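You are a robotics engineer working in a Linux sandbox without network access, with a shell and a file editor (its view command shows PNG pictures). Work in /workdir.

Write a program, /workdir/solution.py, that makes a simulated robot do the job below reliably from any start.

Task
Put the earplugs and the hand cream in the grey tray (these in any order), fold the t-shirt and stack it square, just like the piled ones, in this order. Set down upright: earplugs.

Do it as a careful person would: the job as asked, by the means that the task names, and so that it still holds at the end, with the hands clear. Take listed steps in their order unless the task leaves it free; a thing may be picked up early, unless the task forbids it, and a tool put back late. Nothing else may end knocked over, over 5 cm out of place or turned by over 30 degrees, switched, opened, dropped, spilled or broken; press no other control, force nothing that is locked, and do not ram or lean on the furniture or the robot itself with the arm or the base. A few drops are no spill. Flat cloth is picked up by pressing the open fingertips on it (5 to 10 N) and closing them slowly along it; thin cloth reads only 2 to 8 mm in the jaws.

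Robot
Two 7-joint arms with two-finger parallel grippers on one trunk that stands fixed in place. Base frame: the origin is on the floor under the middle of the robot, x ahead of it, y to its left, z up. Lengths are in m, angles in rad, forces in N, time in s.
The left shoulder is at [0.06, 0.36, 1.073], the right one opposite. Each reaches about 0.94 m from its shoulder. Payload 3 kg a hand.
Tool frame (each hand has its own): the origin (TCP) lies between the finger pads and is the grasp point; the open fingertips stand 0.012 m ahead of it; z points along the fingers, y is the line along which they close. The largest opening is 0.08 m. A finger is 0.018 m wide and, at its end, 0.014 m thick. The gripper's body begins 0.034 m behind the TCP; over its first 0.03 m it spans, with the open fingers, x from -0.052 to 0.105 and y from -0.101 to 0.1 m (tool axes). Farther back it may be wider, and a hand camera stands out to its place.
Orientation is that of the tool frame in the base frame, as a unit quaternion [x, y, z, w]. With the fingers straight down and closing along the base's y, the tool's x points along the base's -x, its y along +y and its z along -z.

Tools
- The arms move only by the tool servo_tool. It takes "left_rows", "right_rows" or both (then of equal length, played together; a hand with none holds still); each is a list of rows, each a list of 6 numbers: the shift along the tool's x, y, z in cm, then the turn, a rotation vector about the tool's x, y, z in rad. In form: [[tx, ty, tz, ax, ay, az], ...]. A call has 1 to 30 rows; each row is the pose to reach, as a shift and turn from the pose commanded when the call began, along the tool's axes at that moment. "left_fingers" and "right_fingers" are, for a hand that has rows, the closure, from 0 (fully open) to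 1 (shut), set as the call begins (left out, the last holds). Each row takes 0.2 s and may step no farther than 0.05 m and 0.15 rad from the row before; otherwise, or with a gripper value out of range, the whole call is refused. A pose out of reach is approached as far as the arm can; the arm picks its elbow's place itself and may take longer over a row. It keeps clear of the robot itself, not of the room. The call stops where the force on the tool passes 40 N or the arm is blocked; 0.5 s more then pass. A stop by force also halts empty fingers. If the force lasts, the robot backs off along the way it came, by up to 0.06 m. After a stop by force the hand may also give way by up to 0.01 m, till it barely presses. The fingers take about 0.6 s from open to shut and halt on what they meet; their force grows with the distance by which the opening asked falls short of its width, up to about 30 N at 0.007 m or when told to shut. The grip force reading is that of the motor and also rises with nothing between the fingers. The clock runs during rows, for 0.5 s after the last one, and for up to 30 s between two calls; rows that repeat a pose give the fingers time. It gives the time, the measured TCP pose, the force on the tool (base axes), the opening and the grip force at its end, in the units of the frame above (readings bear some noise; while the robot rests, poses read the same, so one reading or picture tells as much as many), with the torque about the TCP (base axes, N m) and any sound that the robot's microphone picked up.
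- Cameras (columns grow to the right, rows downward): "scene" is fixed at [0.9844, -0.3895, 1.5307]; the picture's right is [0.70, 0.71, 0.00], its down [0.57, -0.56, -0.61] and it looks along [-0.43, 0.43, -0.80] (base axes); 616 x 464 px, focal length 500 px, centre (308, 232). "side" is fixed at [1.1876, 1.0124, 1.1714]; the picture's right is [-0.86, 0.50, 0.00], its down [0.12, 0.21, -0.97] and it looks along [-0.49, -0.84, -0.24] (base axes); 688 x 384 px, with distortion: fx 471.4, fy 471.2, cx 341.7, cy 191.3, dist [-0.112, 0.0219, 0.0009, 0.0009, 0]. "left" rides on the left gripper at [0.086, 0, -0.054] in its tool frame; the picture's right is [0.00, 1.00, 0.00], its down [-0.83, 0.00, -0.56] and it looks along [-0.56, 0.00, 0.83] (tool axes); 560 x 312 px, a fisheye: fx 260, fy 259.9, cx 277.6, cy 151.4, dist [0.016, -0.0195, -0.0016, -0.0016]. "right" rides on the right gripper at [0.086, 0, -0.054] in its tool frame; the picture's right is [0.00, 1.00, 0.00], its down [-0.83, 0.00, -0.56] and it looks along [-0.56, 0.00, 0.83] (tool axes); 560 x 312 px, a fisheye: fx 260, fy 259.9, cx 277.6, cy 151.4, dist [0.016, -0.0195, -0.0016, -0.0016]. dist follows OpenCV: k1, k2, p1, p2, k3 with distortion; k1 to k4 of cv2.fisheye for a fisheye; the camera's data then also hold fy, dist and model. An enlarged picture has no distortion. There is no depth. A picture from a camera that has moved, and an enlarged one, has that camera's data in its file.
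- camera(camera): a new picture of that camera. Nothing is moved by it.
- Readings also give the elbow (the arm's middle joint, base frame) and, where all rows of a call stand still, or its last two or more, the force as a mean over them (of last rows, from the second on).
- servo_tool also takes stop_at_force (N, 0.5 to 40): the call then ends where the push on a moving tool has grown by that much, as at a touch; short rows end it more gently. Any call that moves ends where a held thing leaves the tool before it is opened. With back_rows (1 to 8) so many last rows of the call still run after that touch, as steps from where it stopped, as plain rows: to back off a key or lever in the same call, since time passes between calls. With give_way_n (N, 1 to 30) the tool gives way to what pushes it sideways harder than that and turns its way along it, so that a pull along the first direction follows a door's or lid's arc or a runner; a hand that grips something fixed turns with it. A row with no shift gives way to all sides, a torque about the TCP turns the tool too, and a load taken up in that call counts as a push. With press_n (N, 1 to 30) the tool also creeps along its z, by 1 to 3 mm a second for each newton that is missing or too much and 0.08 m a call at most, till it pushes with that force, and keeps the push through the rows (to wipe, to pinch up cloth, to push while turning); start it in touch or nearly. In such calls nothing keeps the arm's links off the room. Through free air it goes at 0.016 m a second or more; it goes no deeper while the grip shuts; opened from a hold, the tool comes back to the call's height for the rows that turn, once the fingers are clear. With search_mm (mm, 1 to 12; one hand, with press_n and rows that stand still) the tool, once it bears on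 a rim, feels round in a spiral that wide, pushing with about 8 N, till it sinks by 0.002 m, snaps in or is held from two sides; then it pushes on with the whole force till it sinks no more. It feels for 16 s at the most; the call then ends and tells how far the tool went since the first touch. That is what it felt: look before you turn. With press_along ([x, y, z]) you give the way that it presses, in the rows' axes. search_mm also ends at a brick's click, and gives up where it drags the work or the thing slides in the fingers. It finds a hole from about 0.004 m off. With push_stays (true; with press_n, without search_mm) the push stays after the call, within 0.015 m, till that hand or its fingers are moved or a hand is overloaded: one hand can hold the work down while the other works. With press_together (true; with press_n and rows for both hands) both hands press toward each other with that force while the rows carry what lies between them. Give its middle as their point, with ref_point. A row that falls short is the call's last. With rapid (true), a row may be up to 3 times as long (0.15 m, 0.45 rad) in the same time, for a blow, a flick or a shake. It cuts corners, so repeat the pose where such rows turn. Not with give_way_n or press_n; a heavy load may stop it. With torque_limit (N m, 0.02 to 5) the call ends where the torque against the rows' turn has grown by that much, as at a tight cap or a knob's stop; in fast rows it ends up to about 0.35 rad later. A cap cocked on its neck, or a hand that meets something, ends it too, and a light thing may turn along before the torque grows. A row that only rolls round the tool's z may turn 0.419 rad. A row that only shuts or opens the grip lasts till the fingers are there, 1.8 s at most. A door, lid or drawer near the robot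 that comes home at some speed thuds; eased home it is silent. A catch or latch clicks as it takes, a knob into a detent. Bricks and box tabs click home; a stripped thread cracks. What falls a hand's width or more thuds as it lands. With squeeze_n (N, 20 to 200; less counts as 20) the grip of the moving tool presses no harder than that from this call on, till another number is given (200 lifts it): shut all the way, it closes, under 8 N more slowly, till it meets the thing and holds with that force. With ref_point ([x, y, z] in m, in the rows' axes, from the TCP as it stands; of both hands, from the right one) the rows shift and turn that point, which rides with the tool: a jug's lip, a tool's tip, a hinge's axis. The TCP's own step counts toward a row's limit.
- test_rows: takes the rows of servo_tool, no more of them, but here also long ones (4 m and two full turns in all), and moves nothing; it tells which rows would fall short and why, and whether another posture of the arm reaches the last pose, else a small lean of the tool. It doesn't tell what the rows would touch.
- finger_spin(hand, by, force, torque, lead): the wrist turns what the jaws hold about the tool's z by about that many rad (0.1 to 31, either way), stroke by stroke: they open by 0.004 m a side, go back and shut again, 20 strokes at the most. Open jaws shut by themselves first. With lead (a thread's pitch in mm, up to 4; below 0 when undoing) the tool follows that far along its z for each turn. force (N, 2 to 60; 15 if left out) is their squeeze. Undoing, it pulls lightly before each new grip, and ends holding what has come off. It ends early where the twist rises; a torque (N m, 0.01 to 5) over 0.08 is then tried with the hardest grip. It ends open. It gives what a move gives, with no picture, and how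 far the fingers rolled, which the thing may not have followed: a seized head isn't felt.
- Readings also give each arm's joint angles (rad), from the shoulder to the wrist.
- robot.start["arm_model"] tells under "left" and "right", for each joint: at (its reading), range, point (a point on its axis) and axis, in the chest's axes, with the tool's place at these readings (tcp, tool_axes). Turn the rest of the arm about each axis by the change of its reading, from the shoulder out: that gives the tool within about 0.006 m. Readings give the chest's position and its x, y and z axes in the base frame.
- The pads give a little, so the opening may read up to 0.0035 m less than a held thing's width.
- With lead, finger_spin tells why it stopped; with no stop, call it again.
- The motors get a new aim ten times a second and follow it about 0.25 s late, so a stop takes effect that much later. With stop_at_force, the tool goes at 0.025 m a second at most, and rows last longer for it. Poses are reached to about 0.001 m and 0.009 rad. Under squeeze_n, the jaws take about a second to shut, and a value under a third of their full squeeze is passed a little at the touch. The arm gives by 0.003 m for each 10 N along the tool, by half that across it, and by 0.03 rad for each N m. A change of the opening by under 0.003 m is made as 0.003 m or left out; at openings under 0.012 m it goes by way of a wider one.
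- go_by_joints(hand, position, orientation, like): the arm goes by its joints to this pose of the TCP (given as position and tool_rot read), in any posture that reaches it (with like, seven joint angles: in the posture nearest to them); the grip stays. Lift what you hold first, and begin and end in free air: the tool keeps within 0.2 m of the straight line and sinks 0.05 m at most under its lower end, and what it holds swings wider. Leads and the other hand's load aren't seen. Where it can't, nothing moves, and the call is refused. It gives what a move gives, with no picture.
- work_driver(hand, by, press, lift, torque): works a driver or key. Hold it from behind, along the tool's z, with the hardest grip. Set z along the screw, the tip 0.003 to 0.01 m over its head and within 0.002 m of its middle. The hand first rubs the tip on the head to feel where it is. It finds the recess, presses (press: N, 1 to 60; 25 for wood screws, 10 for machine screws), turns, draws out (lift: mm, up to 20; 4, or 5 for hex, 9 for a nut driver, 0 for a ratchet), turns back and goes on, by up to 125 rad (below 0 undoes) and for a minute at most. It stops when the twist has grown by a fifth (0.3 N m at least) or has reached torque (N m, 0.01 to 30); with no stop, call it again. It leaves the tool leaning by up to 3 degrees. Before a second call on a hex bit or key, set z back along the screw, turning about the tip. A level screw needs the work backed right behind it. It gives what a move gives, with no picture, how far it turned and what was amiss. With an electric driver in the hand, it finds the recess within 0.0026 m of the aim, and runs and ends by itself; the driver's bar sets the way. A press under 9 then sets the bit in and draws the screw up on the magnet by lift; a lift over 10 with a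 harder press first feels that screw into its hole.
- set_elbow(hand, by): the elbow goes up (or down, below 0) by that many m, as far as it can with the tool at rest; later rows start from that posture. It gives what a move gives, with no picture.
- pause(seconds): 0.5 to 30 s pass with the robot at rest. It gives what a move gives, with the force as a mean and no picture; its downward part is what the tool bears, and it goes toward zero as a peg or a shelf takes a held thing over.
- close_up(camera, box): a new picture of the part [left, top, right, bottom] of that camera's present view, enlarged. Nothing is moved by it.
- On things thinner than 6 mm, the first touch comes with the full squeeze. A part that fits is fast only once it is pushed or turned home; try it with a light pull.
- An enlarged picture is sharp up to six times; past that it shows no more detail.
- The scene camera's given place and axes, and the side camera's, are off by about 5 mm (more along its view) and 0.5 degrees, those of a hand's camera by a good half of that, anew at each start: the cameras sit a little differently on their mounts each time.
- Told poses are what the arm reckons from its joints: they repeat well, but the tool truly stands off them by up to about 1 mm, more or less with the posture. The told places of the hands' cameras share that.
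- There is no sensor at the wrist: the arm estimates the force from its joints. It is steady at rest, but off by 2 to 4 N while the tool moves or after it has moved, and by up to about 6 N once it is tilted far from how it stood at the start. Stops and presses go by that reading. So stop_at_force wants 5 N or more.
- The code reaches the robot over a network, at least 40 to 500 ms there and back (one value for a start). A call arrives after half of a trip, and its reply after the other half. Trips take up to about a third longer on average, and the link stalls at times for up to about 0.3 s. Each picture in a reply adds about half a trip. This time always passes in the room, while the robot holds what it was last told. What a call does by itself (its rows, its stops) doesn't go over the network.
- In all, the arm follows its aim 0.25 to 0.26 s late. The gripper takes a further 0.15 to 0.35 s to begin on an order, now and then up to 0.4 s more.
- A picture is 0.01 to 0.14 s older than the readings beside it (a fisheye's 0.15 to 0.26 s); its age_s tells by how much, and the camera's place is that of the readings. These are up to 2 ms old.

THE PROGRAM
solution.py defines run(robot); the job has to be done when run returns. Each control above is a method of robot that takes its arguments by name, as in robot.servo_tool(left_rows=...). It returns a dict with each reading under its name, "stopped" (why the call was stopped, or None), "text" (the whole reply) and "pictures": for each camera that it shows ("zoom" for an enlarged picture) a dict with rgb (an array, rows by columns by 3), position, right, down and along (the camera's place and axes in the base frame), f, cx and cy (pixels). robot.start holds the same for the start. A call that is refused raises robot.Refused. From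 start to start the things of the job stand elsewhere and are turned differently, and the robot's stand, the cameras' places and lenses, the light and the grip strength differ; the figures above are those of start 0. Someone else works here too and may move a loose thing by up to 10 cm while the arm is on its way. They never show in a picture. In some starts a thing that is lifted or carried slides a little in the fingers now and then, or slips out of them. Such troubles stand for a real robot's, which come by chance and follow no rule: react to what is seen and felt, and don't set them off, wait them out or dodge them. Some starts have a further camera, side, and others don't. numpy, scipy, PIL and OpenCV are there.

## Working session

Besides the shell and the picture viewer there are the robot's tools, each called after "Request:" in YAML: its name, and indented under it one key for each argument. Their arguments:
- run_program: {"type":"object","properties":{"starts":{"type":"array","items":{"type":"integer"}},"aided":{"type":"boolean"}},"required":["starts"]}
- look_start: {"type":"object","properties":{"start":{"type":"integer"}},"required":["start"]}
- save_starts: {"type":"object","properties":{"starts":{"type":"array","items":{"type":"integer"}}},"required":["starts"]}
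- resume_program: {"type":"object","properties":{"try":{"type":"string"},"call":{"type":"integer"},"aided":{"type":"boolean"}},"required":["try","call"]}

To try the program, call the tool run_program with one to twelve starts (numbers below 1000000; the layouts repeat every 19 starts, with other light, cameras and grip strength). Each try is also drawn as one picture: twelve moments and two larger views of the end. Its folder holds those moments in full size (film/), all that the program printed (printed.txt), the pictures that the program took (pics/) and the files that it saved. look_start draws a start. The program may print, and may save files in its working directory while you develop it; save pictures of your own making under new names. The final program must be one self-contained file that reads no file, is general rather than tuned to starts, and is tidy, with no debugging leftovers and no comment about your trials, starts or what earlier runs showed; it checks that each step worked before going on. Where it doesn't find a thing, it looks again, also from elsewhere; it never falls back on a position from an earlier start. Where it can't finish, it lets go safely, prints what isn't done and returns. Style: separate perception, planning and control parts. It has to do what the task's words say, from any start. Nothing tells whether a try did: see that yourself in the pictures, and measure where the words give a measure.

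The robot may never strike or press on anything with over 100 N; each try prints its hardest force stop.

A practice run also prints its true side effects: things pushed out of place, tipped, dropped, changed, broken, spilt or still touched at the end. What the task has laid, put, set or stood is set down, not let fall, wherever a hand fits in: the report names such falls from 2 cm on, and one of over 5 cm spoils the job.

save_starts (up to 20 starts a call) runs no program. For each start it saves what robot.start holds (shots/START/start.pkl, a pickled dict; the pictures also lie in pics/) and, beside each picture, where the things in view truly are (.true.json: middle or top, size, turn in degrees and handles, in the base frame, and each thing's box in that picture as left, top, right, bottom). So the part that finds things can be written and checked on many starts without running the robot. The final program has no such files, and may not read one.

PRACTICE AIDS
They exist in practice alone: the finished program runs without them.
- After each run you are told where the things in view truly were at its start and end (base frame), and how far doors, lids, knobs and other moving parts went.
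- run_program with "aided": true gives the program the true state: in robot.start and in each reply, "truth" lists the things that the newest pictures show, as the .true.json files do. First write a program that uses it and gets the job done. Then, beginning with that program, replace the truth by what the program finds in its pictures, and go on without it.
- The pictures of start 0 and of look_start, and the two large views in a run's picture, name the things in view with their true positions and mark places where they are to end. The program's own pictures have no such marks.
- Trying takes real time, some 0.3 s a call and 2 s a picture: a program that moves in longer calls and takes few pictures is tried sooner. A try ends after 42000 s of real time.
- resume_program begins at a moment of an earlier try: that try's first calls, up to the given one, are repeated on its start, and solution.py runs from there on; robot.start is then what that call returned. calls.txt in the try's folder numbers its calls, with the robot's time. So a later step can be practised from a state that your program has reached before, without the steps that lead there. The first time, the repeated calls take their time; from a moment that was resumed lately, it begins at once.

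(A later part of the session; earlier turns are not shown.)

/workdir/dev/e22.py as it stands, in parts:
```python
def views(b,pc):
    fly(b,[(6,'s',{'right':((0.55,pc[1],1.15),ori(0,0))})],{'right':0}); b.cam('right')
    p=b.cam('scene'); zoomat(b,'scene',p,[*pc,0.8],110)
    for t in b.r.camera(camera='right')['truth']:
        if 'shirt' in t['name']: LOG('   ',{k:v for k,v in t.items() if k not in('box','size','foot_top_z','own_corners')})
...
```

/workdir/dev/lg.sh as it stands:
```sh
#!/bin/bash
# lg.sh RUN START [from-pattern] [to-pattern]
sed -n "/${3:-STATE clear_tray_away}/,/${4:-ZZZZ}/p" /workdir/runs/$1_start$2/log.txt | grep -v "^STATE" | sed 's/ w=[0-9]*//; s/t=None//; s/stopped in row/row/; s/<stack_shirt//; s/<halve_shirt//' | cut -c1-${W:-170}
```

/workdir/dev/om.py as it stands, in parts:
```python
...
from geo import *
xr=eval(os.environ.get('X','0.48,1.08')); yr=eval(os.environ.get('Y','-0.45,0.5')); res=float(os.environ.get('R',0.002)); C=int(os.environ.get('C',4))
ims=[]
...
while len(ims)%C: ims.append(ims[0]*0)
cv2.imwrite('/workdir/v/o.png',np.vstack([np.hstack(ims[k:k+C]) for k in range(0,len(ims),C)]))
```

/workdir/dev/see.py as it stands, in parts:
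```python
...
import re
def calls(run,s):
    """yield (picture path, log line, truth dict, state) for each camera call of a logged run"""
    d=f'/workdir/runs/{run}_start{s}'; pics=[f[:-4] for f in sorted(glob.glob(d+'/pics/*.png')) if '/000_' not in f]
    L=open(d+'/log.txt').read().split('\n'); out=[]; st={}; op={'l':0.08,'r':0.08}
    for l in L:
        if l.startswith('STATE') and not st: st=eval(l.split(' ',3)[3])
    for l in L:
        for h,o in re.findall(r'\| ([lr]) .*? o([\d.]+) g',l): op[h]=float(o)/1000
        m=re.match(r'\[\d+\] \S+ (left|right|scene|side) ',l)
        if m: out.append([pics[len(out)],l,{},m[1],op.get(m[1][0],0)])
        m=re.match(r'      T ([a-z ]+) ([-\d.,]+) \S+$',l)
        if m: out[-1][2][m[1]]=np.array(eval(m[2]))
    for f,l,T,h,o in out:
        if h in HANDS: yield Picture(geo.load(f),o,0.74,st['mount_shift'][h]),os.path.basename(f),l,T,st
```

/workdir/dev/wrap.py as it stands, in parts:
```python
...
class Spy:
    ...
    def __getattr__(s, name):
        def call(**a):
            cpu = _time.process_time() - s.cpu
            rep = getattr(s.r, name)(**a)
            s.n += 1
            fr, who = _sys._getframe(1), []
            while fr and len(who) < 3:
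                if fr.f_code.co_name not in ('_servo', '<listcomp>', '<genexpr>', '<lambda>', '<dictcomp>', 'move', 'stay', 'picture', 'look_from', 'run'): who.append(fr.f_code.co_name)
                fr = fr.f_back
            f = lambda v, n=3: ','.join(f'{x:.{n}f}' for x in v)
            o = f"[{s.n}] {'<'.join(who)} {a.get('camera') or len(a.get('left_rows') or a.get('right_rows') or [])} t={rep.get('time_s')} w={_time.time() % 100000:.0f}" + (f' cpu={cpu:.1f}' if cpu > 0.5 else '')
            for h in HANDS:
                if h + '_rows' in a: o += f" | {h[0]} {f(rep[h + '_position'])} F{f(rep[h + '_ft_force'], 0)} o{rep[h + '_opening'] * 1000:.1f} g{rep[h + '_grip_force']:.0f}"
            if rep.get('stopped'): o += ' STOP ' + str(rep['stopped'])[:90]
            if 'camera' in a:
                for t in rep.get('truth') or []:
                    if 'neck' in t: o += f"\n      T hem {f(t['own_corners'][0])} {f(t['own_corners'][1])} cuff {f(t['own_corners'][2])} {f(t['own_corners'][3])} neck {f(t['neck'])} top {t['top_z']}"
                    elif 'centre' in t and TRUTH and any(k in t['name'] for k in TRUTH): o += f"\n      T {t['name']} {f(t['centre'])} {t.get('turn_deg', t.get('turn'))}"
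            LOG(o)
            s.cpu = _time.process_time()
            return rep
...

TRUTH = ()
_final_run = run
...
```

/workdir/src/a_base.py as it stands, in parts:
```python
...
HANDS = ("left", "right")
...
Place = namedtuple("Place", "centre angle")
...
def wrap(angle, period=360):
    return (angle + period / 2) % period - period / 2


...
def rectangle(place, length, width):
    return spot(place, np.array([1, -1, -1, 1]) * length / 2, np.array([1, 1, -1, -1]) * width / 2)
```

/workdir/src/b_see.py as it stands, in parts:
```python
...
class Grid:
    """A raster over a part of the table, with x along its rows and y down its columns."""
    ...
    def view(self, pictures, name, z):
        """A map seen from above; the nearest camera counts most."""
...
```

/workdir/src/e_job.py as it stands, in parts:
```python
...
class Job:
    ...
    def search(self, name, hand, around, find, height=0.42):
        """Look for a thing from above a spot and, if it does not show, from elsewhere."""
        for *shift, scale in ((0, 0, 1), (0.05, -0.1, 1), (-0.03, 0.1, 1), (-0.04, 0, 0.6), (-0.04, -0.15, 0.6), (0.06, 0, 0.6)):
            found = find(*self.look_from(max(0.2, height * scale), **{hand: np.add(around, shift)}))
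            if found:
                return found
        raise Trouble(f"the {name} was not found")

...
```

View /workdir/v/m.png

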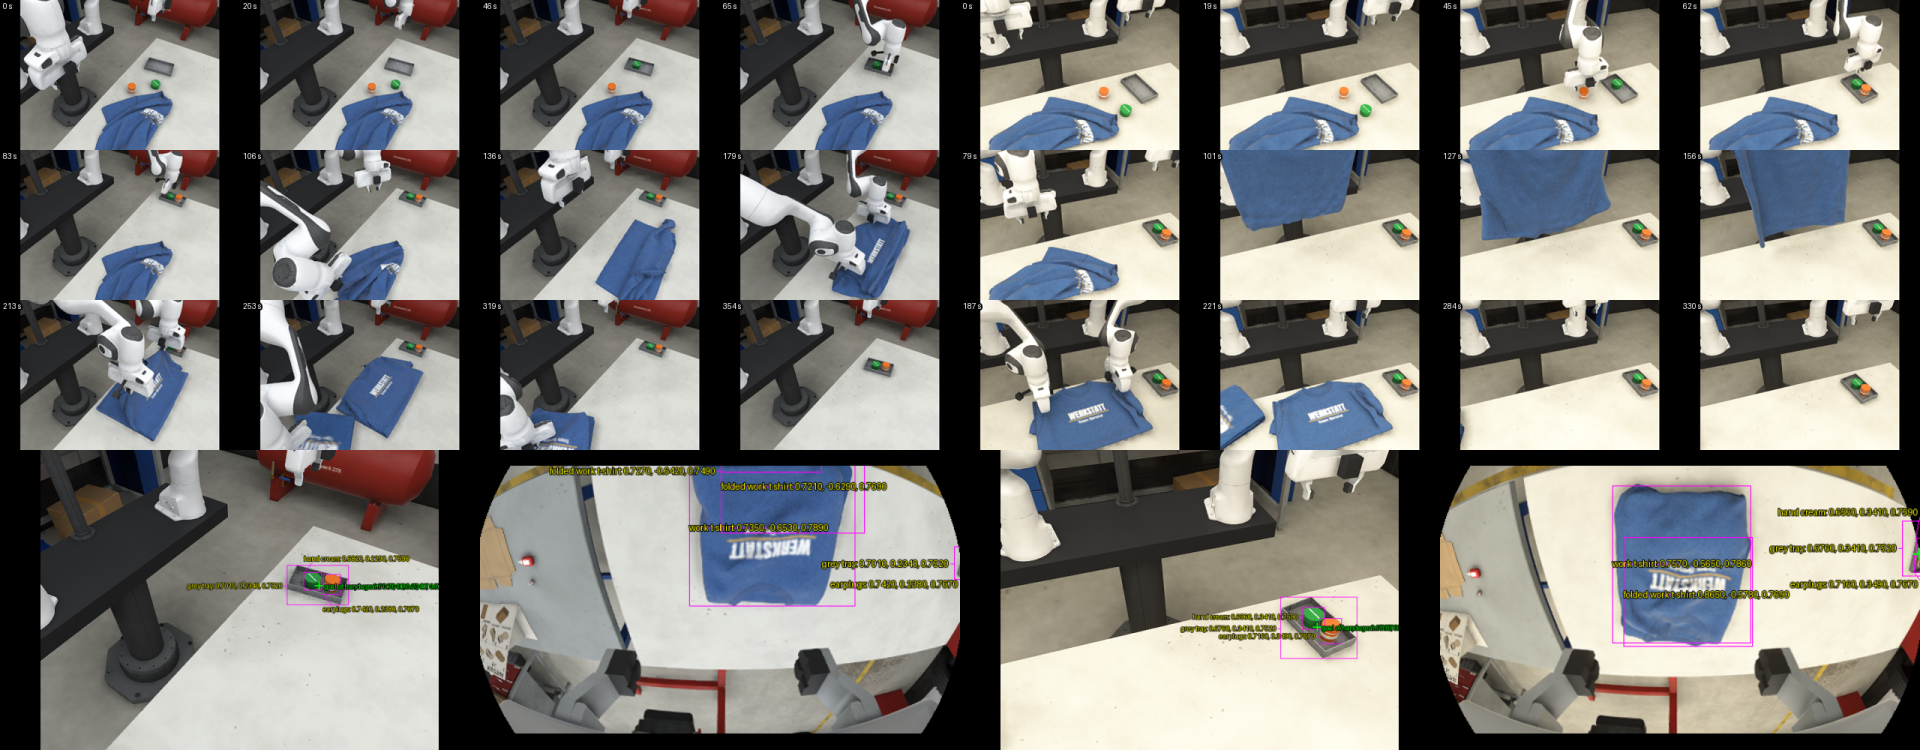

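```bash
cd /workdir && cat > dev/views.py <<'EOF'
#!/usr/bin/env python3
# views.py RUN starts pattern[,z] [slice] : top-down views of the pictures whose log line matches; pairs of left/right are merged
exec(open('/workdir/dev/see.py').read())
xr=eval(os.environ.get('X','0.48,1.08')); yr=eval(os.environ.get('Y','-0.4,0.45')); res=float(os.environ.get('R',0.002)); C=int(os.environ.get('C',0))
pat,z=(sys.argv[3]+',0.745').split(',')[:2]; z=float(z); rows=[]
def render(ps,xr,yr):
    g=Grid(xr,yr,res); ch=[]
    for k in range(3):
        for p in ps: p.maps['c']=p.maps['rgb'][...,k]
        ch.append(np.nan_to_num(g.view(ps,'c',z)))
    im=np.stack(ch[::-1],-1).clip(0,255); im=255*(im/255)**float(os.environ.get('G',0.8))
    im=np.ascontiguousarray(im.astype(np.uint8).transpose(1,0,2)[::-1,::-1])
    px=lambda x,y:(int(round(im.shape[1]-1-(y-yr[0])/res)),int(round(im.shape[0]-1-(x-xr[0])/res)))
    for x in np.arange(np.ceil(xr[0]*10),xr[1]*10)/10:
        for y in np.arange(np.ceil(yr[0]*10),yr[1]*10)/10: cv2.drawMarker(im,px(x,y),(0,0,255),cv2.MARKER_CROSS,5)
        cv2.putText(im,f'{x:.1f}',(0,px(x,0)[1]),0,0.35,(0,0,255),1)
    for y in np.arange(np.ceil(yr[0]*10),yr[1]*10)/10: cv2.putText(im,f'{y:.1f}',(px(0,y)[0]-10,im.shape[0]-2),0,0.35,(0,0,255),1)
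    return im,px
for rs in sys.argv[2].split(','):
    run,s=rs.split(':') if ':' in rs else (sys.argv[1],rs)
    groups=[]; last=None
    for p,f,l,T,st in calls(run,s,pat):
        n=int(l[1:l.index(']')])
        if last==n-1 and len(groups[-1][0])==1 and f.endswith('right') and groups[-1][1].endswith('left'): groups[-1][0].append(p); groups[-1][2]=groups[-1][2]|T
        else: groups.append([[p],f,T,n])
        last=n
    if len(sys.argv)>4: groups=eval(f'groups[{sys.argv[4]}]') if ':' in sys.argv[4] else [groups[int(k)] for k in sys.argv[4].split(',') if -len(groups)<=int(k)<len(groups)]
    row=[]
    for ps,f,T,n in groups:
        if os.environ.get('A'):
            c=ps[0].eye[:2]+[0.17,0]; c=T['pile'][:2] if 'pile' in T else c; a=float(os.environ['A']); xr=(c[0]-a,c[0]+a-1e-6); yr=(c[1]-a,c[1]+a-1e-6)
        im,px=render(ps,xr,yr)
        for k,col in (('hem',(0,255,255)),('cuff',(255,0,255)),('neck',(0,255,0))):
            for q in T.get(k,[]): cv2.circle(im,px(*q[:2]),3,col,1)
        if 'pile' in T and os.environ.get('A'):
            cv2.polylines(im,[np.array([px(*q) for q in rectangle(Place(T['pile'][:2],T['pile'][3]+90),0.372,0.286)])],True,(0,200,255),1)
        for col,t in(((0,0,0),3),((0,255,255),1)): cv2.putText(im,f'{s}:[{n}] {f[:3]}',(30,14),0,0.45,col,t)
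        row.append(im)
    rows.append(row)
if C: flat=sum(rows,[]); rows=[flat[k:k+C] for k in range(0,len(flat),C)]
rows=[r for r in rows if r]; n=max(map(len,rows)); h,w=rows[0][0].shape[:2]
cv2.imwrite('/workdir/v/o.png',np.vstack([np.hstack([cv2.resize(i,(w,h)) for i in r]+[np.zeros((h,w,3),np.uint8)]*(n-len(r))) for r in rows]))
EOF
python3 - <<'EOF'
s=open('/workdir/dev/see.py').read()
s=s.replace("def calls(run,s):","def calls(run,s,pat=''):")
s=s.replace("""        if m: out[-1][2][m[1]]=np.array(eval(m[2]))
""","""        if m: out[-1][2][m[1]]=np.array(eval(m[2]))
        m=re.match(r'      T hem (\\S+) (\\S+) cuff (\\S+) (\\S+) neck (\\S+)',l)
        if m: v=[np.array(eval(x)) for x in m.groups()]; out[-1][2].update(hem=v[:2],cuff=v[2:4],neck=v[4:])
        m=re.match(r'      T folded work t-shirt (\\S+) (\\S+)',l)
        if m and eval(m[1])[2]>0.76: out[-1][2]['pile']=np.array([*eval(m[1]),float(m[2])])
""")
s=s.replace("if h in HANDS: yield","if h in HANDS and re.search(pat,l): yield")
open('/workdir/dev/see.py','w').write(s)
w=open('/workdir/dev/wrap.py').read()
w=w.replace("t.get('turn_deg', t.get('turn'))","t.get('yaw')").replace("TRUTH = ()","TRUTH = ('folded',)")
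open('/workdir/dev/wrap.py','w').write(w)
EOF
R=0.0025 python3 dev/views.py 034 38,39,41,42,44,47 "see_shirt|fold_in_half"
```

```text
(no output)
```

View /workdir/v/o.png

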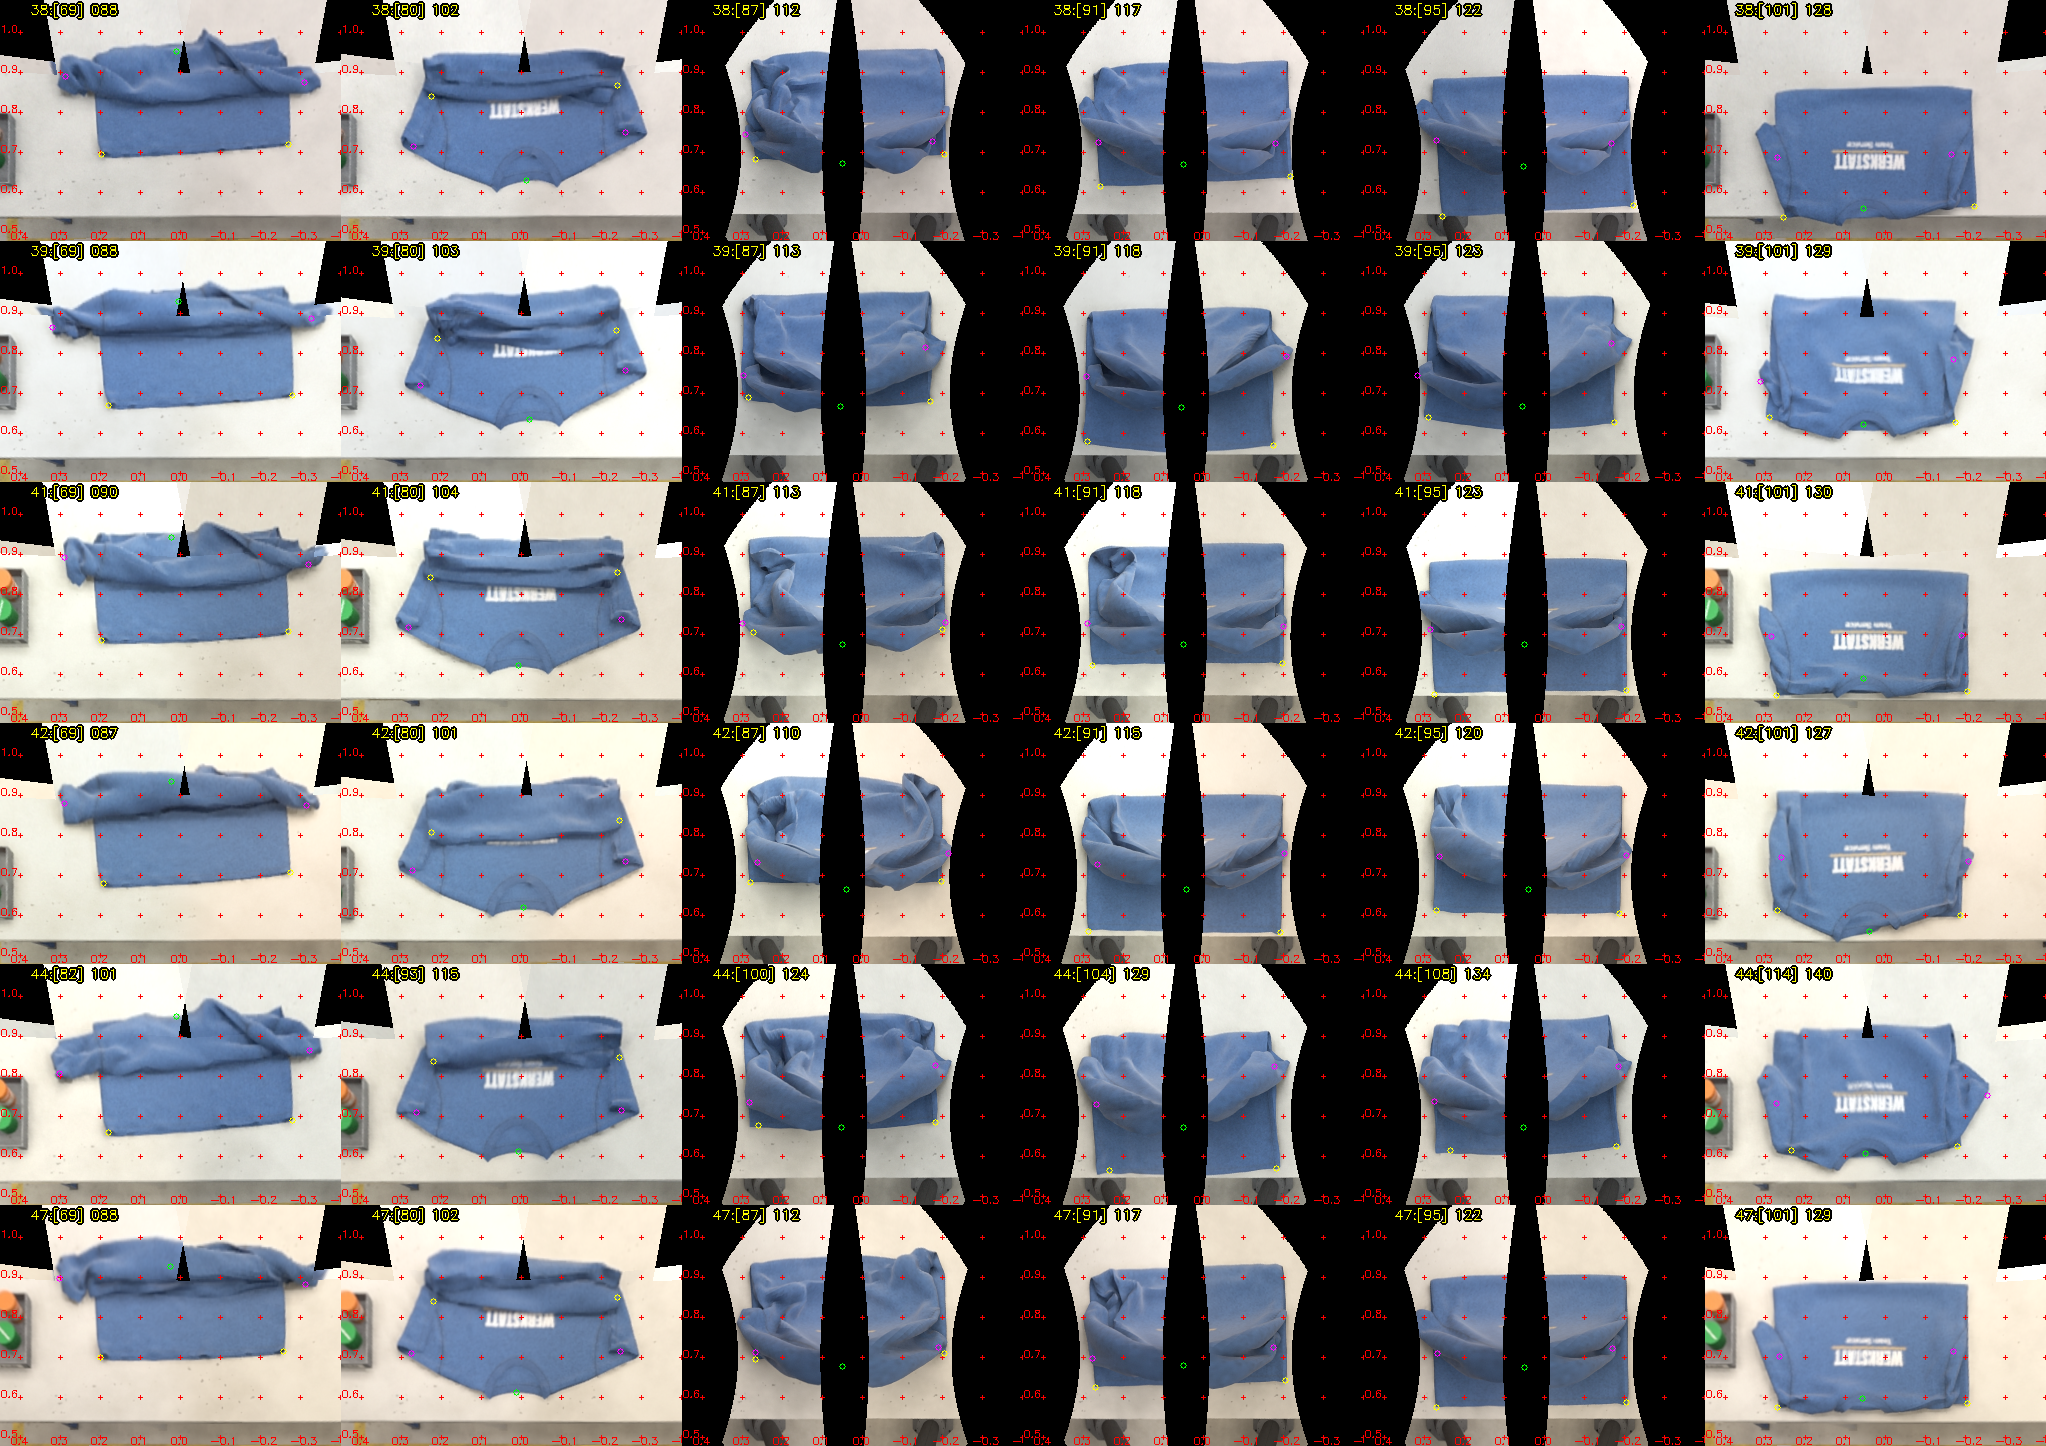

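```bash
cd /workdir && for s in 39 41 44 47; do echo "== $s"; W=210 dev/lg.sh 034 $s "STATE see_half" | grep -v "  T \|^  File\|^    \|Traceback" | tail -3; grep "^STATE see_half" runs/034_start$s/log.txt | grep -o "'pile': Box[^}]*'pile_home'" | cut -c1-200; done; A=0.25 R=0.001 C=4 python3 dev/views.py 034 38,42 "(top|see_pile).*right,0.79" -4:
```

```text
== 39
[121] pinch<pinch<fold_onto_pile 7 t=251.4 | l 0.904,0.186,0.836 F-2,2,-1 o49.8 g0 | r 0.647,0.112,0.859 F-2,2,1 o49.8 g0
<run_path>.Trouble: the left hand did not get where it should

'pile': Box(place=Place(centre=np.array([ 0.82762121, -0.58235927]), angle=(-2.5478426231238824)), length=(0.3279364599992328), width=(0.26880117912451607)), 'pile_home'
== 41
[105] drag<slide_pile 9 t=249.3 | r 0.692,-0.721,0.863 F-2,-1,1 o19.9 g0
<run_path>.Trouble: the right hand did not get where it should

'pile': Box(place=Place(centre=np.array([ 0.8020523 , -0.70857664]), angle=(5.972230088635724)), length=(0.32968225780827415), width=(0.2687966518478178)), 'pile_home'
== 44
[134] pinch<pinch<fold_onto_pile 7 t=244.4 | l 0.888,0.203,0.813 F1,1,1 o50.0 g0 | r 0.630,0.160,0.831 F2,2,2 o50.0 g0
<run_path>.Trouble: the left hand did not get where it should

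'pile': Box(place=Place(centre=np.array([ 0.78917221, -0.71041319]), angle=(-0.2236349201749496)), length=(0.33127160069179323), width=(0.26943401566230274)), 'pile_home'
== 47
[105] drag<slide_pile 9 t=232.9 | r 0.689,-0.724,0.870 F-1,1,0 o20.2 g0
<run_path>.Trouble: the right hand did not get where it should

'pile': Box(place=Place(centre=np.array([ 0.80069884, -0.71877374]), angle=(2.5715189731293435)), length=(0.3309357918763148), width=(0.2690573207274684)), 'pile_home'
```

View /workdir/v/o.png

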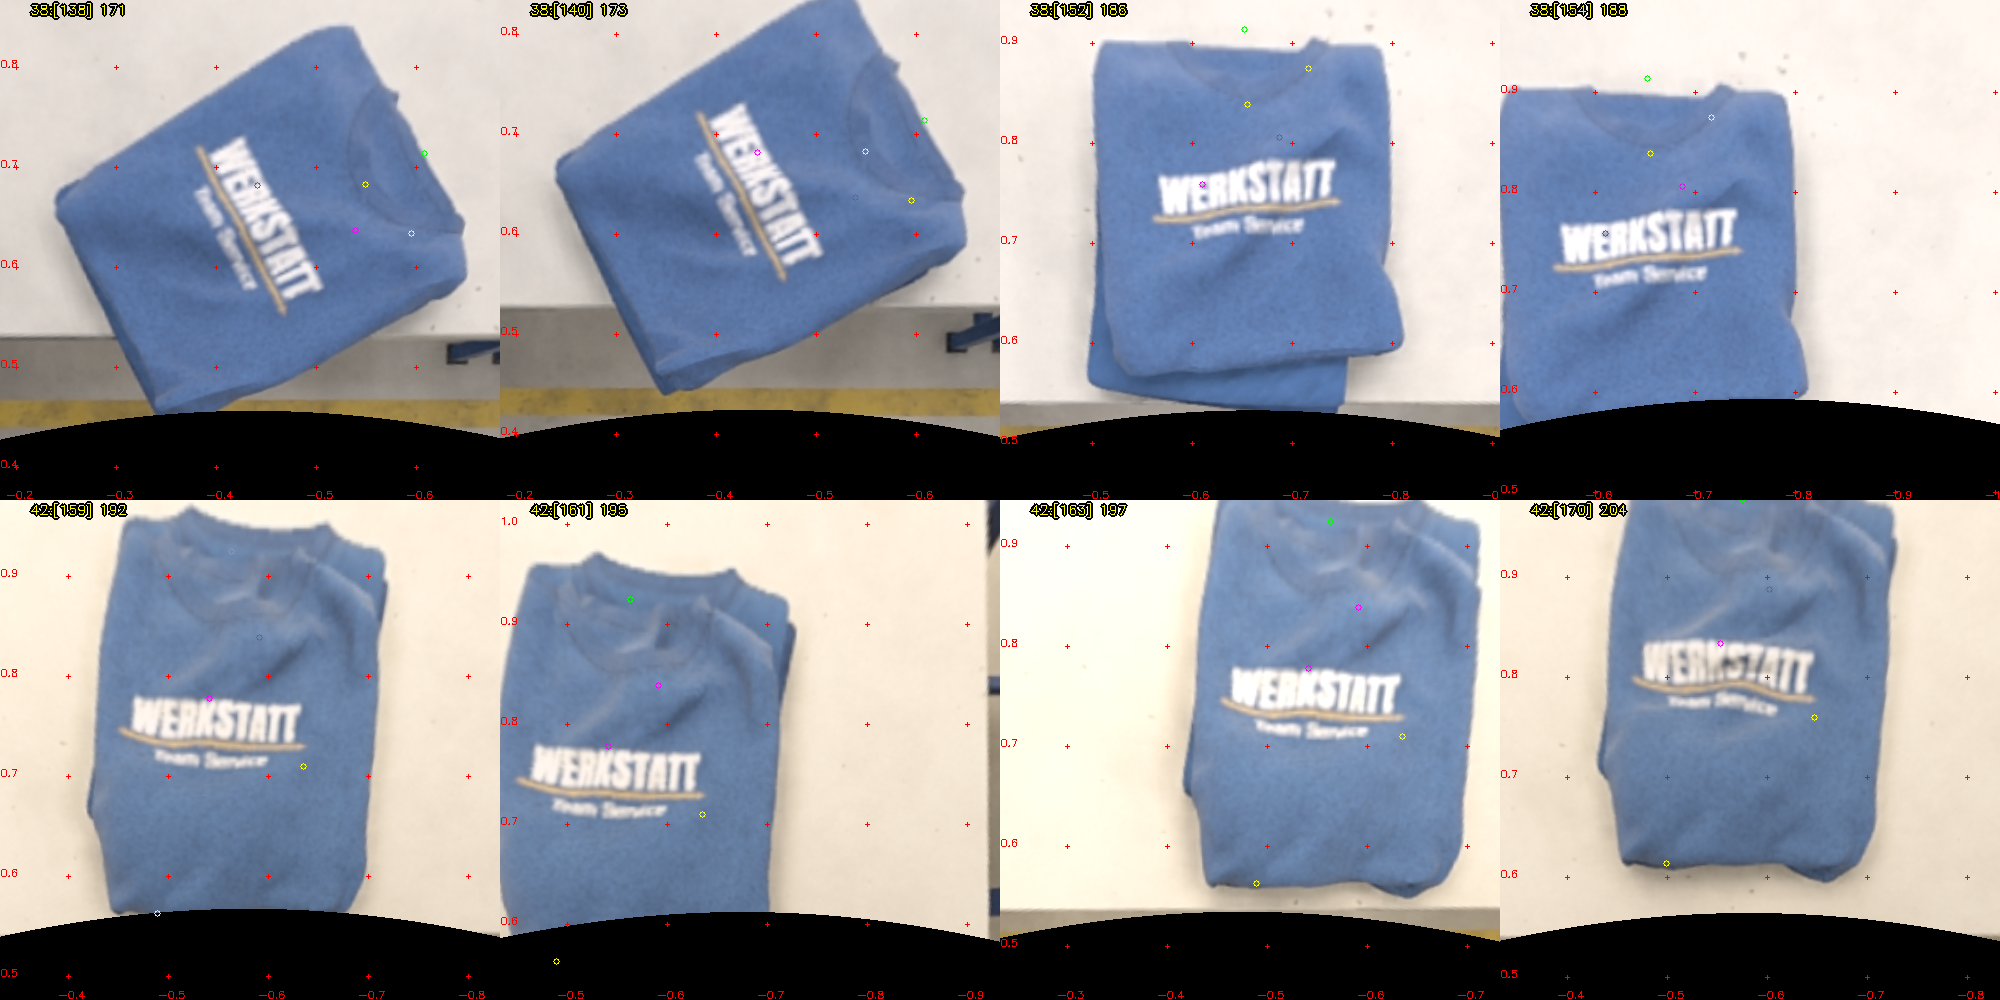

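```bash
cd /workdir && for s in 38 42; do echo "== $s"; W=150 dev/lg.sh 034 $s "STATE see_half" | grep -v "  T \|jar" | sed -n 1,70p | grep -v "slide_tray\|fold_onto_pile\|see_jars"; done; grep -h "^STATE slide_pile" runs/034_start{38,42}/log.txt | grep -o "'pile': Box[^}]*'tray'" | sed 's/np.array//g; s/Place(centre=//g' | cut -c1-240
```

```text
== 38
[103] search<see_pile<slide_pile 12 t=227.2 | r 0.610,-0.656,1.160 F2,1,0 o80.0 g0
[104] search<see_pile<slide_pile right 
[105] drag<slide_pile 9 t=230.6 | r 0.640,-0.666,0.797 F3,-1,2 o19.8 g0
[106] touch_down<drag<slide_pile 3 t=232.1 | r 0.640,-0.666,0.795 F3,-0,3 o19.8 g0
[107] touch_down<drag<slide_pile 3 t=233.6 | r 0.640,-0.665,0.792 F2,-1,3 o19.8 g0
[108] touch_down<drag<slide_pile 3 t=235.1 | r 0.640,-0.665,0.790 F2,-1,4 o19.8 g0
[109] drag<slide_pile 22 t=240.3 | r 0.594,-0.331,0.788 F-1,-2,10 o20.1 g1
[110] rise<drag<slide_pile 2 t=241.6 | r 0.594,-0.329,0.864 F3,-0,0 o19.8 g0
[111] search<see_pile<slide_pile 7 t=244.0 | r 0.499,-0.430,1.160 F2,2,-0 o79.8 g0
[112] search<see_pile<slide_pile right 
[113] drag<slide_pile 10 t=247.5 | r 0.662,-0.520,0.801 F1,-1,-0 o19.8 g0
[114] touch_down<drag<slide_pile 3 t=248.9 | r 0.663,-0.521,0.795 F1,-1,1 o19.8 g0
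[115] touch_down<drag<slide_pile 3 t=250.4 | r 0.663,-0.520,0.789 F1,-1,4 o19.8 g0
[116] drag<slide_pile 4 t=252.1 | r 0.617,-0.510,0.788 F7,-2,8 o19.9 g1
[117] rise<drag<slide_pile 2 t=253.3 | r 0.615,-0.509,0.864 F2,1,1 o19.8 g0
[118] search<see_pile<slide_pile 7 t=255.7 | r 0.499,-0.428,1.160 F-0,0,0 o80.0 g0
[119] search<see_pile<slide_pile right 
[122] touch_down<pinch<pinch 3 t=264.1 | l 0.832,0.184,0.758 F-0,2,5 o50.0 g0 | r 0.573,0.181,0.758 F1,-1,5 o50.0 g0
[123] touch_down<pinch<pinch 3 t=265.5 | l 0.833,0.183,0.758 F0,1,9 o50.0 g0 | r 0.573,0.181,0.758 F-0,-2,9 o50.0 g0
[124] set_fingers<pinch<pinch 1 t=271.5 | l 0.833,0.183,0.758 F-3,0,10 o4.4 g41 | r 0.575,0.181,0.758 F2,-1,10 o7.2 g20
[132] top<dev 1 t=294.2 | r 0.533,-0.432,1.160 F1,-0,-1 o80.0 g0
[133] top<dev right 
[134] smooth<dev 17 t=299.1 | r 0.659,-0.326,0.812 F2,-0,2 o56.0 g0
[135] smooth<dev 8 t=301.5 | r 0.621,-0.227,0.810 F3,-0,1 o56.0 g0
[136] rise<smooth 2 t=302.8 | r 0.621,-0.227,0.900 F2,-1,2 o56.0 g0
[137] top<dev 15 t=306.7 | r 0.533,-0.433,1.160 F2,-1,0 o80.0 g0
[138] top<dev right 
[139] search<see_pile<slide_pile 1 t=308.3 | r 0.500,-0.434,1.160 F1,-0,1 o80.0 g0
[140] search<see_pile<slide_pile right 
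[141] drag<slide_pile<put_back 8 t=311.9 | r 0.561,-0.474,0.821 F1,0,2 o19.6 g0
[142] touch_down<drag<slide_pile 3 t=313.3 | r 0.561,-0.474,0.818 F1,0,2 o19.6 g0
[143] touch_down<drag<slide_pile 3 t=314.7 | r 0.561,-0.474,0.816 F2,1,2 o19.6 g0
[144] touch_down<drag<slide_pile 3 t=316.2 | r 0.561,-0.474,0.812 F2,1,2 o19.6 g0
[145] touch_down<drag<slide_pile 3 t=317.6 | r 0.561,-0.474,0.809 F1,1,1 o19.6 g0
[146] touch_down<drag<slide_pile 3 t=319.1 | r 0.561,-0.474,0.806 F0,0,3 o19.6 g0
[147] touch_down<drag<slide_pile 3 t=320.6 | r 0.561,-0.474,0.804 F0,-0,3 o19.6 g0
[148] touch_down<drag<slide_pile 3 t=322.1 | r 0.561,-0.474,0.802 F0,-0,4 o19.6 g0
[149] drag<slide_pile<put_back 22 t=327.4 | r 0.754,-0.739,0.800 F-4,-2,10 o19.6 g0
[150] rise<drag<slide_pile 2 t=328.7 | r 0.755,-0.737,0.874 F0,-0,1 o19.6 g0
[151] search<see_pile<slide_pile 7 t=331.1 | r 0.609,-0.657,1.160 F0,-0,2 o80.0 g0
[152] search<see_pile<slide_pile right 
[153] search<see_pile<slide_pile 3 t=333.4 | r 0.659,-0.755,1.161 F1,-1,-0 o80.0 g0
[154] search<see_pile<slide_pile right 
== 42
[103] search<see_pile<slide_pile 10 t=195.3 | r 0.643,-0.581,1.161 F1,-0,-1 o79.4 g0
[104] search<see_pile<slide_pile right 
[105] drag<slide_pile 9 t=198.7 | r 0.737,-0.634,0.798 F-2,-2,0 o20.2 g0
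[106] touch_down<drag<slide_pile 3 t=199.9 | r 0.737,-0.634,0.791 F-1,-1,2 o20.2 g0
[107] touch_down<drag<slide_pile 3 t=201.1 | r 0.738,-0.634,0.789 F-1,-1,5 o20.2 g1
[108] drag<slide_pile 25 t=206.8 | r 0.562,-0.389,0.788 F1,-5,8 o19.8 g0
[109] rise<drag<slide_pile 2 t=207.8 | r 0.561,-0.388,0.863 F1,-1,-1 o20.2 g0
[110] search<see_pile<slide_pile 7 t=209.8 | r 0.501,-0.429,1.161 F0,2,-1 o79.4 g0
[111] search<see_pile<slide_pile right 
[112] drag<slide_pile 10 t=212.7 | r 0.633,-0.563,0.800 F-0,-0,2 o19.8 g0
[113] touch_down<drag<slide_pile 3 t=213.9 | r 0.633,-0.563,0.795 F-0,0,1 o19.8 g0
[114] touch_down<drag<slide_pile 3 t=215.1 | r 0.633,-0.563,0.792 F1,-0,2 o19.8 g0
[115] touch_down<drag<slide_pile 3 t=216.3 | r 0.633,-0.563,0.790 F0,-0,4 o19.8 g0
[116] drag<slide_pile 3 t=217.5 | r 0.600,-0.562,0.789 F5,-2,6 o19.8 g0
[117] rise<drag<slide_pile 2 t=218.5 | r 0.598,-0.562,0.865 F-0,0,-0 o19.8 g0
[118] search<see_pile<slide_pile 8 t=220.8 | r 0.501,-0.430,1.160 F-0,-0,-1 o80.0 g0
[119] search<see_pile<slide_pile right 
[122] touch_down<pinch<pinch 3 t=227.8 | l 0.881,0.214,0.758 F1,-1,8 o49.9 g0 | r 0.610,0.186,0.758 F-2,-1,6 o50.2 g0
[123] touch_down<pinch<pinch 3 t=229.0 | l 0.882,0.214,0.758 F2,-0,10 o49.9 g0 | r 0.610,0.186,0.758 F-2,-1,8 o50.2 g0
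[124] set_fingers<pinch<pinch 1 t=232.2 | l 0.884,0.214,0.758 F0,1,12 o7.4 g21 | r 0.613,0.186,0.758 F0,-0,9 o3.8 g24
[132] top<dev 1 t=254.3 | r 0.525,-0.429,1.161 F-2,-1,-1 o79.7 g0
[133] top<dev right 
[134] smooth<dev 17 t=258.5 | r 0.651,-0.321,0.815 F-2,2,6 o55.7 g0
[135] smooth<dev 8 t=260.7 | r 0.613,-0.223,0.809 F0,-1,1 o55.7 g0
[136] rise<smooth 2 t=261.8 | r 0.613,-0.222,0.899 F-1,1,-1 o55.7 g0
[137] top<dev 15 t=265.6 | r 0.525,-0.427,1.161 F1,-2,0 o79.7 g0
[138] top<dev right 
[139] search<see_pile<slide_pile 1 t=266.7 | r 0.500,-0.429,1.160 F0,-2,-1 o79.7 g0
[140] search<see_pile<slide_pile right 
[141] search<see_pile<slide_pile 3 t=268.9 | r 0.549,-0.527,1.161 F-0,-1,-3 o79.7 g0
[142] search<see_pile<slide_pile right 
[143] drag<slide_pile<put_back 9 t=272.3 | r 0.578,-0.450,0.822 F-1,-2,0 o19.8 g0
[144] touch_down<drag<slide_pile 3 t=273.5 | r 0.579,-0.450,0.814 F-1,-1,-1 o19.8 g0
[145] touch_down<drag<slide_pile 3 t=274.7 | r 0.578,-0.450,0.807 F-1,-0,1 o19.8 g0
[146] touch_down<drag<slide_pile 3 t=275.9 | r 0.578,-0.450,0.802 F-0,-1,1 o19.8 g0
[147] touch_down<drag<slide_pile 3 t=277.1 | r 0.578,-0.450,0.798 F-1,-1,2 o19.8 g0
[148] touch_down<drag<slide_pile 3 t=278.4 | r 0.579,-0.450,0.797 F-2,-0,6 o19.8 g0
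[149] drag<slide_pile<put_back 25 t=284.0 | r 0.800,-0.634,0.796 F-4,-4,12 o19.8 g0
[150] rise<drag<slide_pile 2 t=285.0 | r 0.801,-0.632,0.868 F0,-1,-1 o19.8 g0
[151] search<see_pile<slide_pile 8 t=287.2 | r 0.640,-0.583,1.160 F1,-1,0 o79.7 g0
[152] search<see_pile<slide_pile right 
[153] drag<slide_pile<put_back 9 t=289.9 | r 0.703,-0.602,0.808 F0,-0,0 o20.2 g0
[154] touch_down<drag<slide_pile 3 t=291.1 | r 0.703,-0.602,0.801 F1,1,2 o20.2 g0
[155] touch_down<drag<slide_pile 3 t=292.3 | r 0.703,-0.601,0.800 F-1,1,4 o20.2 g0
[156] drag<slide_pile<put_back 4 t=293.7 | r 0.736,-0.632,0.796 F-4,2,9 o20.2 g0
[157] rise<drag<slide_pile 2 t=294.8 | r 0.735,-0.633,0.871 F-1,-0,-0 o20.2 g0
[158] search<see_pile<slide_pile 7 t=297.5 | r 0.641,-0.582,1.159 F-1,-1,2 o80.0 g0
[159] search<see_pile<slide_pile right 
[160] search<see_pile<slide_pile 3 t=299.7 | r 0.688,-0.683,1.162 F1,0,0 o80.0 g0
[161] search<see_pile<slide_pile right 
[162] search<see_pile<slide_pile 5 t=302.3 | r 0.611,-0.483,1.159 F1,1,1 o80.0 g0
[163] search<see_pile<slide_pile right 
[164] drag<slide_pile<put_back 9 t=305.7 | r 0.727,-0.566,0.810 F-1,0,-1 o19.8 g0
[165] touch_down<drag<slide_pile 3 t=307.0 | r 0.727,-0.566,0.803 F-0,0,2 o19.8 g0
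[166] touch_down<drag<slide_pile 3 t=308.2 | r 0.727,-0.566,0.801 F-2,0,4 o19.8 g0
[167] drag<slide_pile<put_back 5 t=309.8 | r 0.801,-0.583,0.799 F-5,0,10 o20.2 g0
[168] rise<drag<slide_pile 2 t=310.8 | r 0.801,-0.583,0.873 F-2,-1,-1 o19.8 g0
[169] search<see_pile<slide_pile 7 t=313.6 | r 0.641,-0.583,1.161 F-0,-0,1 o80.0 g0
[170] search<see_pile<slide_pile right 
'pile': Box(place=([ 0.63302236, -0.43246899]), angle=(-63.74336541286354)), length=(0.3357827372403525), width=(0.2708539908502374)), 'pile_home': ([ 0.74887578, -0.65605168]), angle=(4.353529112571605)), 'tray'
'pile': Box(place=([ 0.73300423, -0.64188649]), angle=(-0.004532931549084622)), length=(0.3357827372403525), width=(0.2708539908502374)), 'pile_home': ([ 0.74887578, -0.65605168]), angle=(4.353529112571605)), 'tray'
'pile': Box(place=([ 0.62543892, -0.42854703]), angle=(-63.72948323006266)), length=(0.32584626214924584), width=(0.2666724487482776)), 'pile_home': ([ 0.80080854, -0.58267383]), angle=(1.0468531913540586)), 'tray'
'pile': Box(place=([ 0.77875051, -0.57895591]), angle=(-2.6154528024894512)), length=(0.32584626214924584), width=(0.2666724487482776)), 'pile_home': ([ 0.80080854, -0.58267383]), angle=(1.0468531913540586)), 'tray'
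```

```bash
cd /workdir && cat dev/e22.py | head -60; grep -v "  T " runs/027_start6/log.txt | cut -c1-170 | tail -22
```

```text
def views(b,pc):
    fly(b,[(6,'s',{'right':((0.55,pc[1],1.15),ori(0,0))})],{'right':0}); b.cam('right')
    p=b.cam('scene'); zoomat(b,'scene',p,[*pc,0.8],110)
    for t in b.r.camera(camera='right')['truth']:
        if 'shirt' in t['name']: LOG('   ',{k:v for k,v in t.items() if k not in('box','size','foot_top_z','own_corners')})
def drag2(b,track,N,f,z=0.797):
    p,a=track[0]; b.go('right',((*p,z+0.06),ori(a)),step=0.048,turn=0.145,f=f); b.go('right',((*p,z+0.015),None),((*p,z+0.003),None),step=0.03)
    b.play({'right':[b.cmd['right']]*4},press_n=N,tag='press'); z=b.cmd['right'][0][2]
    b.go('right',*[((*p,z),ori(a)) for p,a in track[1:]],step=0.025,press_n=N,tag='drag')
    b.go('right',(b.cmd['right'][0]+[0,0,0.08],None),step=0.045)
def run(robot):
    b=Bot(robot); pc,pa=np.array([0.643,-0.422]),-75.1
    goal=np.array([0.732,-0.533])
    drag2(b,[(pc,0),(goal,0)],6,0); pc=goal; views(b,pc)
    u,v=unit(pa),unit(pa+90); piv=pc+u*0.16+v*0.13; g=pc-u*0.12-v*0.09
    drag2(b,[(piv+rz(np.radians(k))[:2,:2]@(g-piv),pa+39+k) for k in np.linspace(0,62,12)],6,0.75)
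    views(b,np.array([0.78,-0.7]))
[3] press t=255.2 w=65612 | l 0.499,0.201,1.100 F-2,-0,1 o79.9 g0 | r 0.643,-0.422,0.801 F-1,-0,5 o79.9 g0
[4] drag t=257.2 w=65644 | l 0.499,0.201,1.101 F-1,-1,2 o79.9 g0 | r 0.732,-0.531,0.800 F-3,1,6 o79.9 g0
[5] move t=258.4 w=65662 | l 0.500,0.201,1.100 F-1,-2,2 o79.9 g0 | r 0.732,-0.532,0.876 F0,1,-1 o79.9 g0
[6] move t=260.3 w=65666 | l 0.500,0.201,1.100 F-1,-2,2 o79.9 g0 | r 0.551,-0.533,1.147 F-0,-2,-1 o79.9 g0
[7] cam right t=None w=65667
[8] cam scene t=None w=65667
[9] zoom scene t=None w=65668
    {'name': 'work t-shirt', 'centre': [0.712, -0.504, 0.791], 'corners': [[0.898, -0.605, 0.788], [0.789, -0.338, 0.804], [0.555, -0.384, 0.805], [0.638, -0.696, 0.8]], 
    {'name': 'folded work t-shirt', 'centre': [0.724, -0.523, 0.769], 'yaw': -165.0, 'tilt': 0}
    {'name': 'folded work t-shirt', 'centre': [0.721, -0.528, 0.749], 'yaw': -167.0, 'tilt': 0}
[10] move t=264.3 w=65670 | l 0.500,0.201,1.100 F0,-1,3 o79.9 g0 | r 0.614,-0.441,0.853 F-0,-2,-1 o20.4 g0
[11] move t=265.7 w=65683 | l 0.499,0.201,1.101 F-1,-1,2 o79.9 g0 | r 0.615,-0.442,0.801 F-2,-0,8 o20.4 g0
[12] press t=267.3 w=65723 | l 0.499,0.201,1.100 F-1,-1,2 o79.9 g0 | r 0.615,-0.442,0.801 F-1,0,6 o20.4 g0
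[13] drag t=272.5 w=65847 | l 0.499,0.201,1.100 F-1,-0,1 o79.9 g0 | r 0.576,-0.804,0.801 F-2,3,6 o19.6 g0
[14] move t=273.6 w=65868 | l 0.500,0.201,1.100 F-1,-1,-1 o79.9 g0 | r 0.575,-0.804,0.878 F-0,-0,-3 o19.5 g0
[15] move t=275.8 w=65871 | l 0.499,0.201,1.100 F-1,-2,1 o79.9 g0 | r 0.549,-0.698,1.147 F-0,-1,-1 o79.5 g0
[16] cam right t=None w=65872
[17] cam scene t=None w=65873
[18] zoom scene t=None w=65873
    {'name': 'work t-shirt', 'centre': [0.636, -0.703, 0.791], 'corners': [[0.813, -0.805, 0.799], [0.764, -0.532, 0.788], [0.482, -0.599, 0.803], [0.496, -0.837, 0.808]]
    {'name': 'folded work t-shirt', 'centre': [0.656, -0.691, 0.769], 'yaw': -84.0, 'tilt': 0}
    {'name': 'folded work t-shirt', 'centre': [0.661, -0.69, 0.749], 'yaw': -86.0, 'tilt': 0}
```

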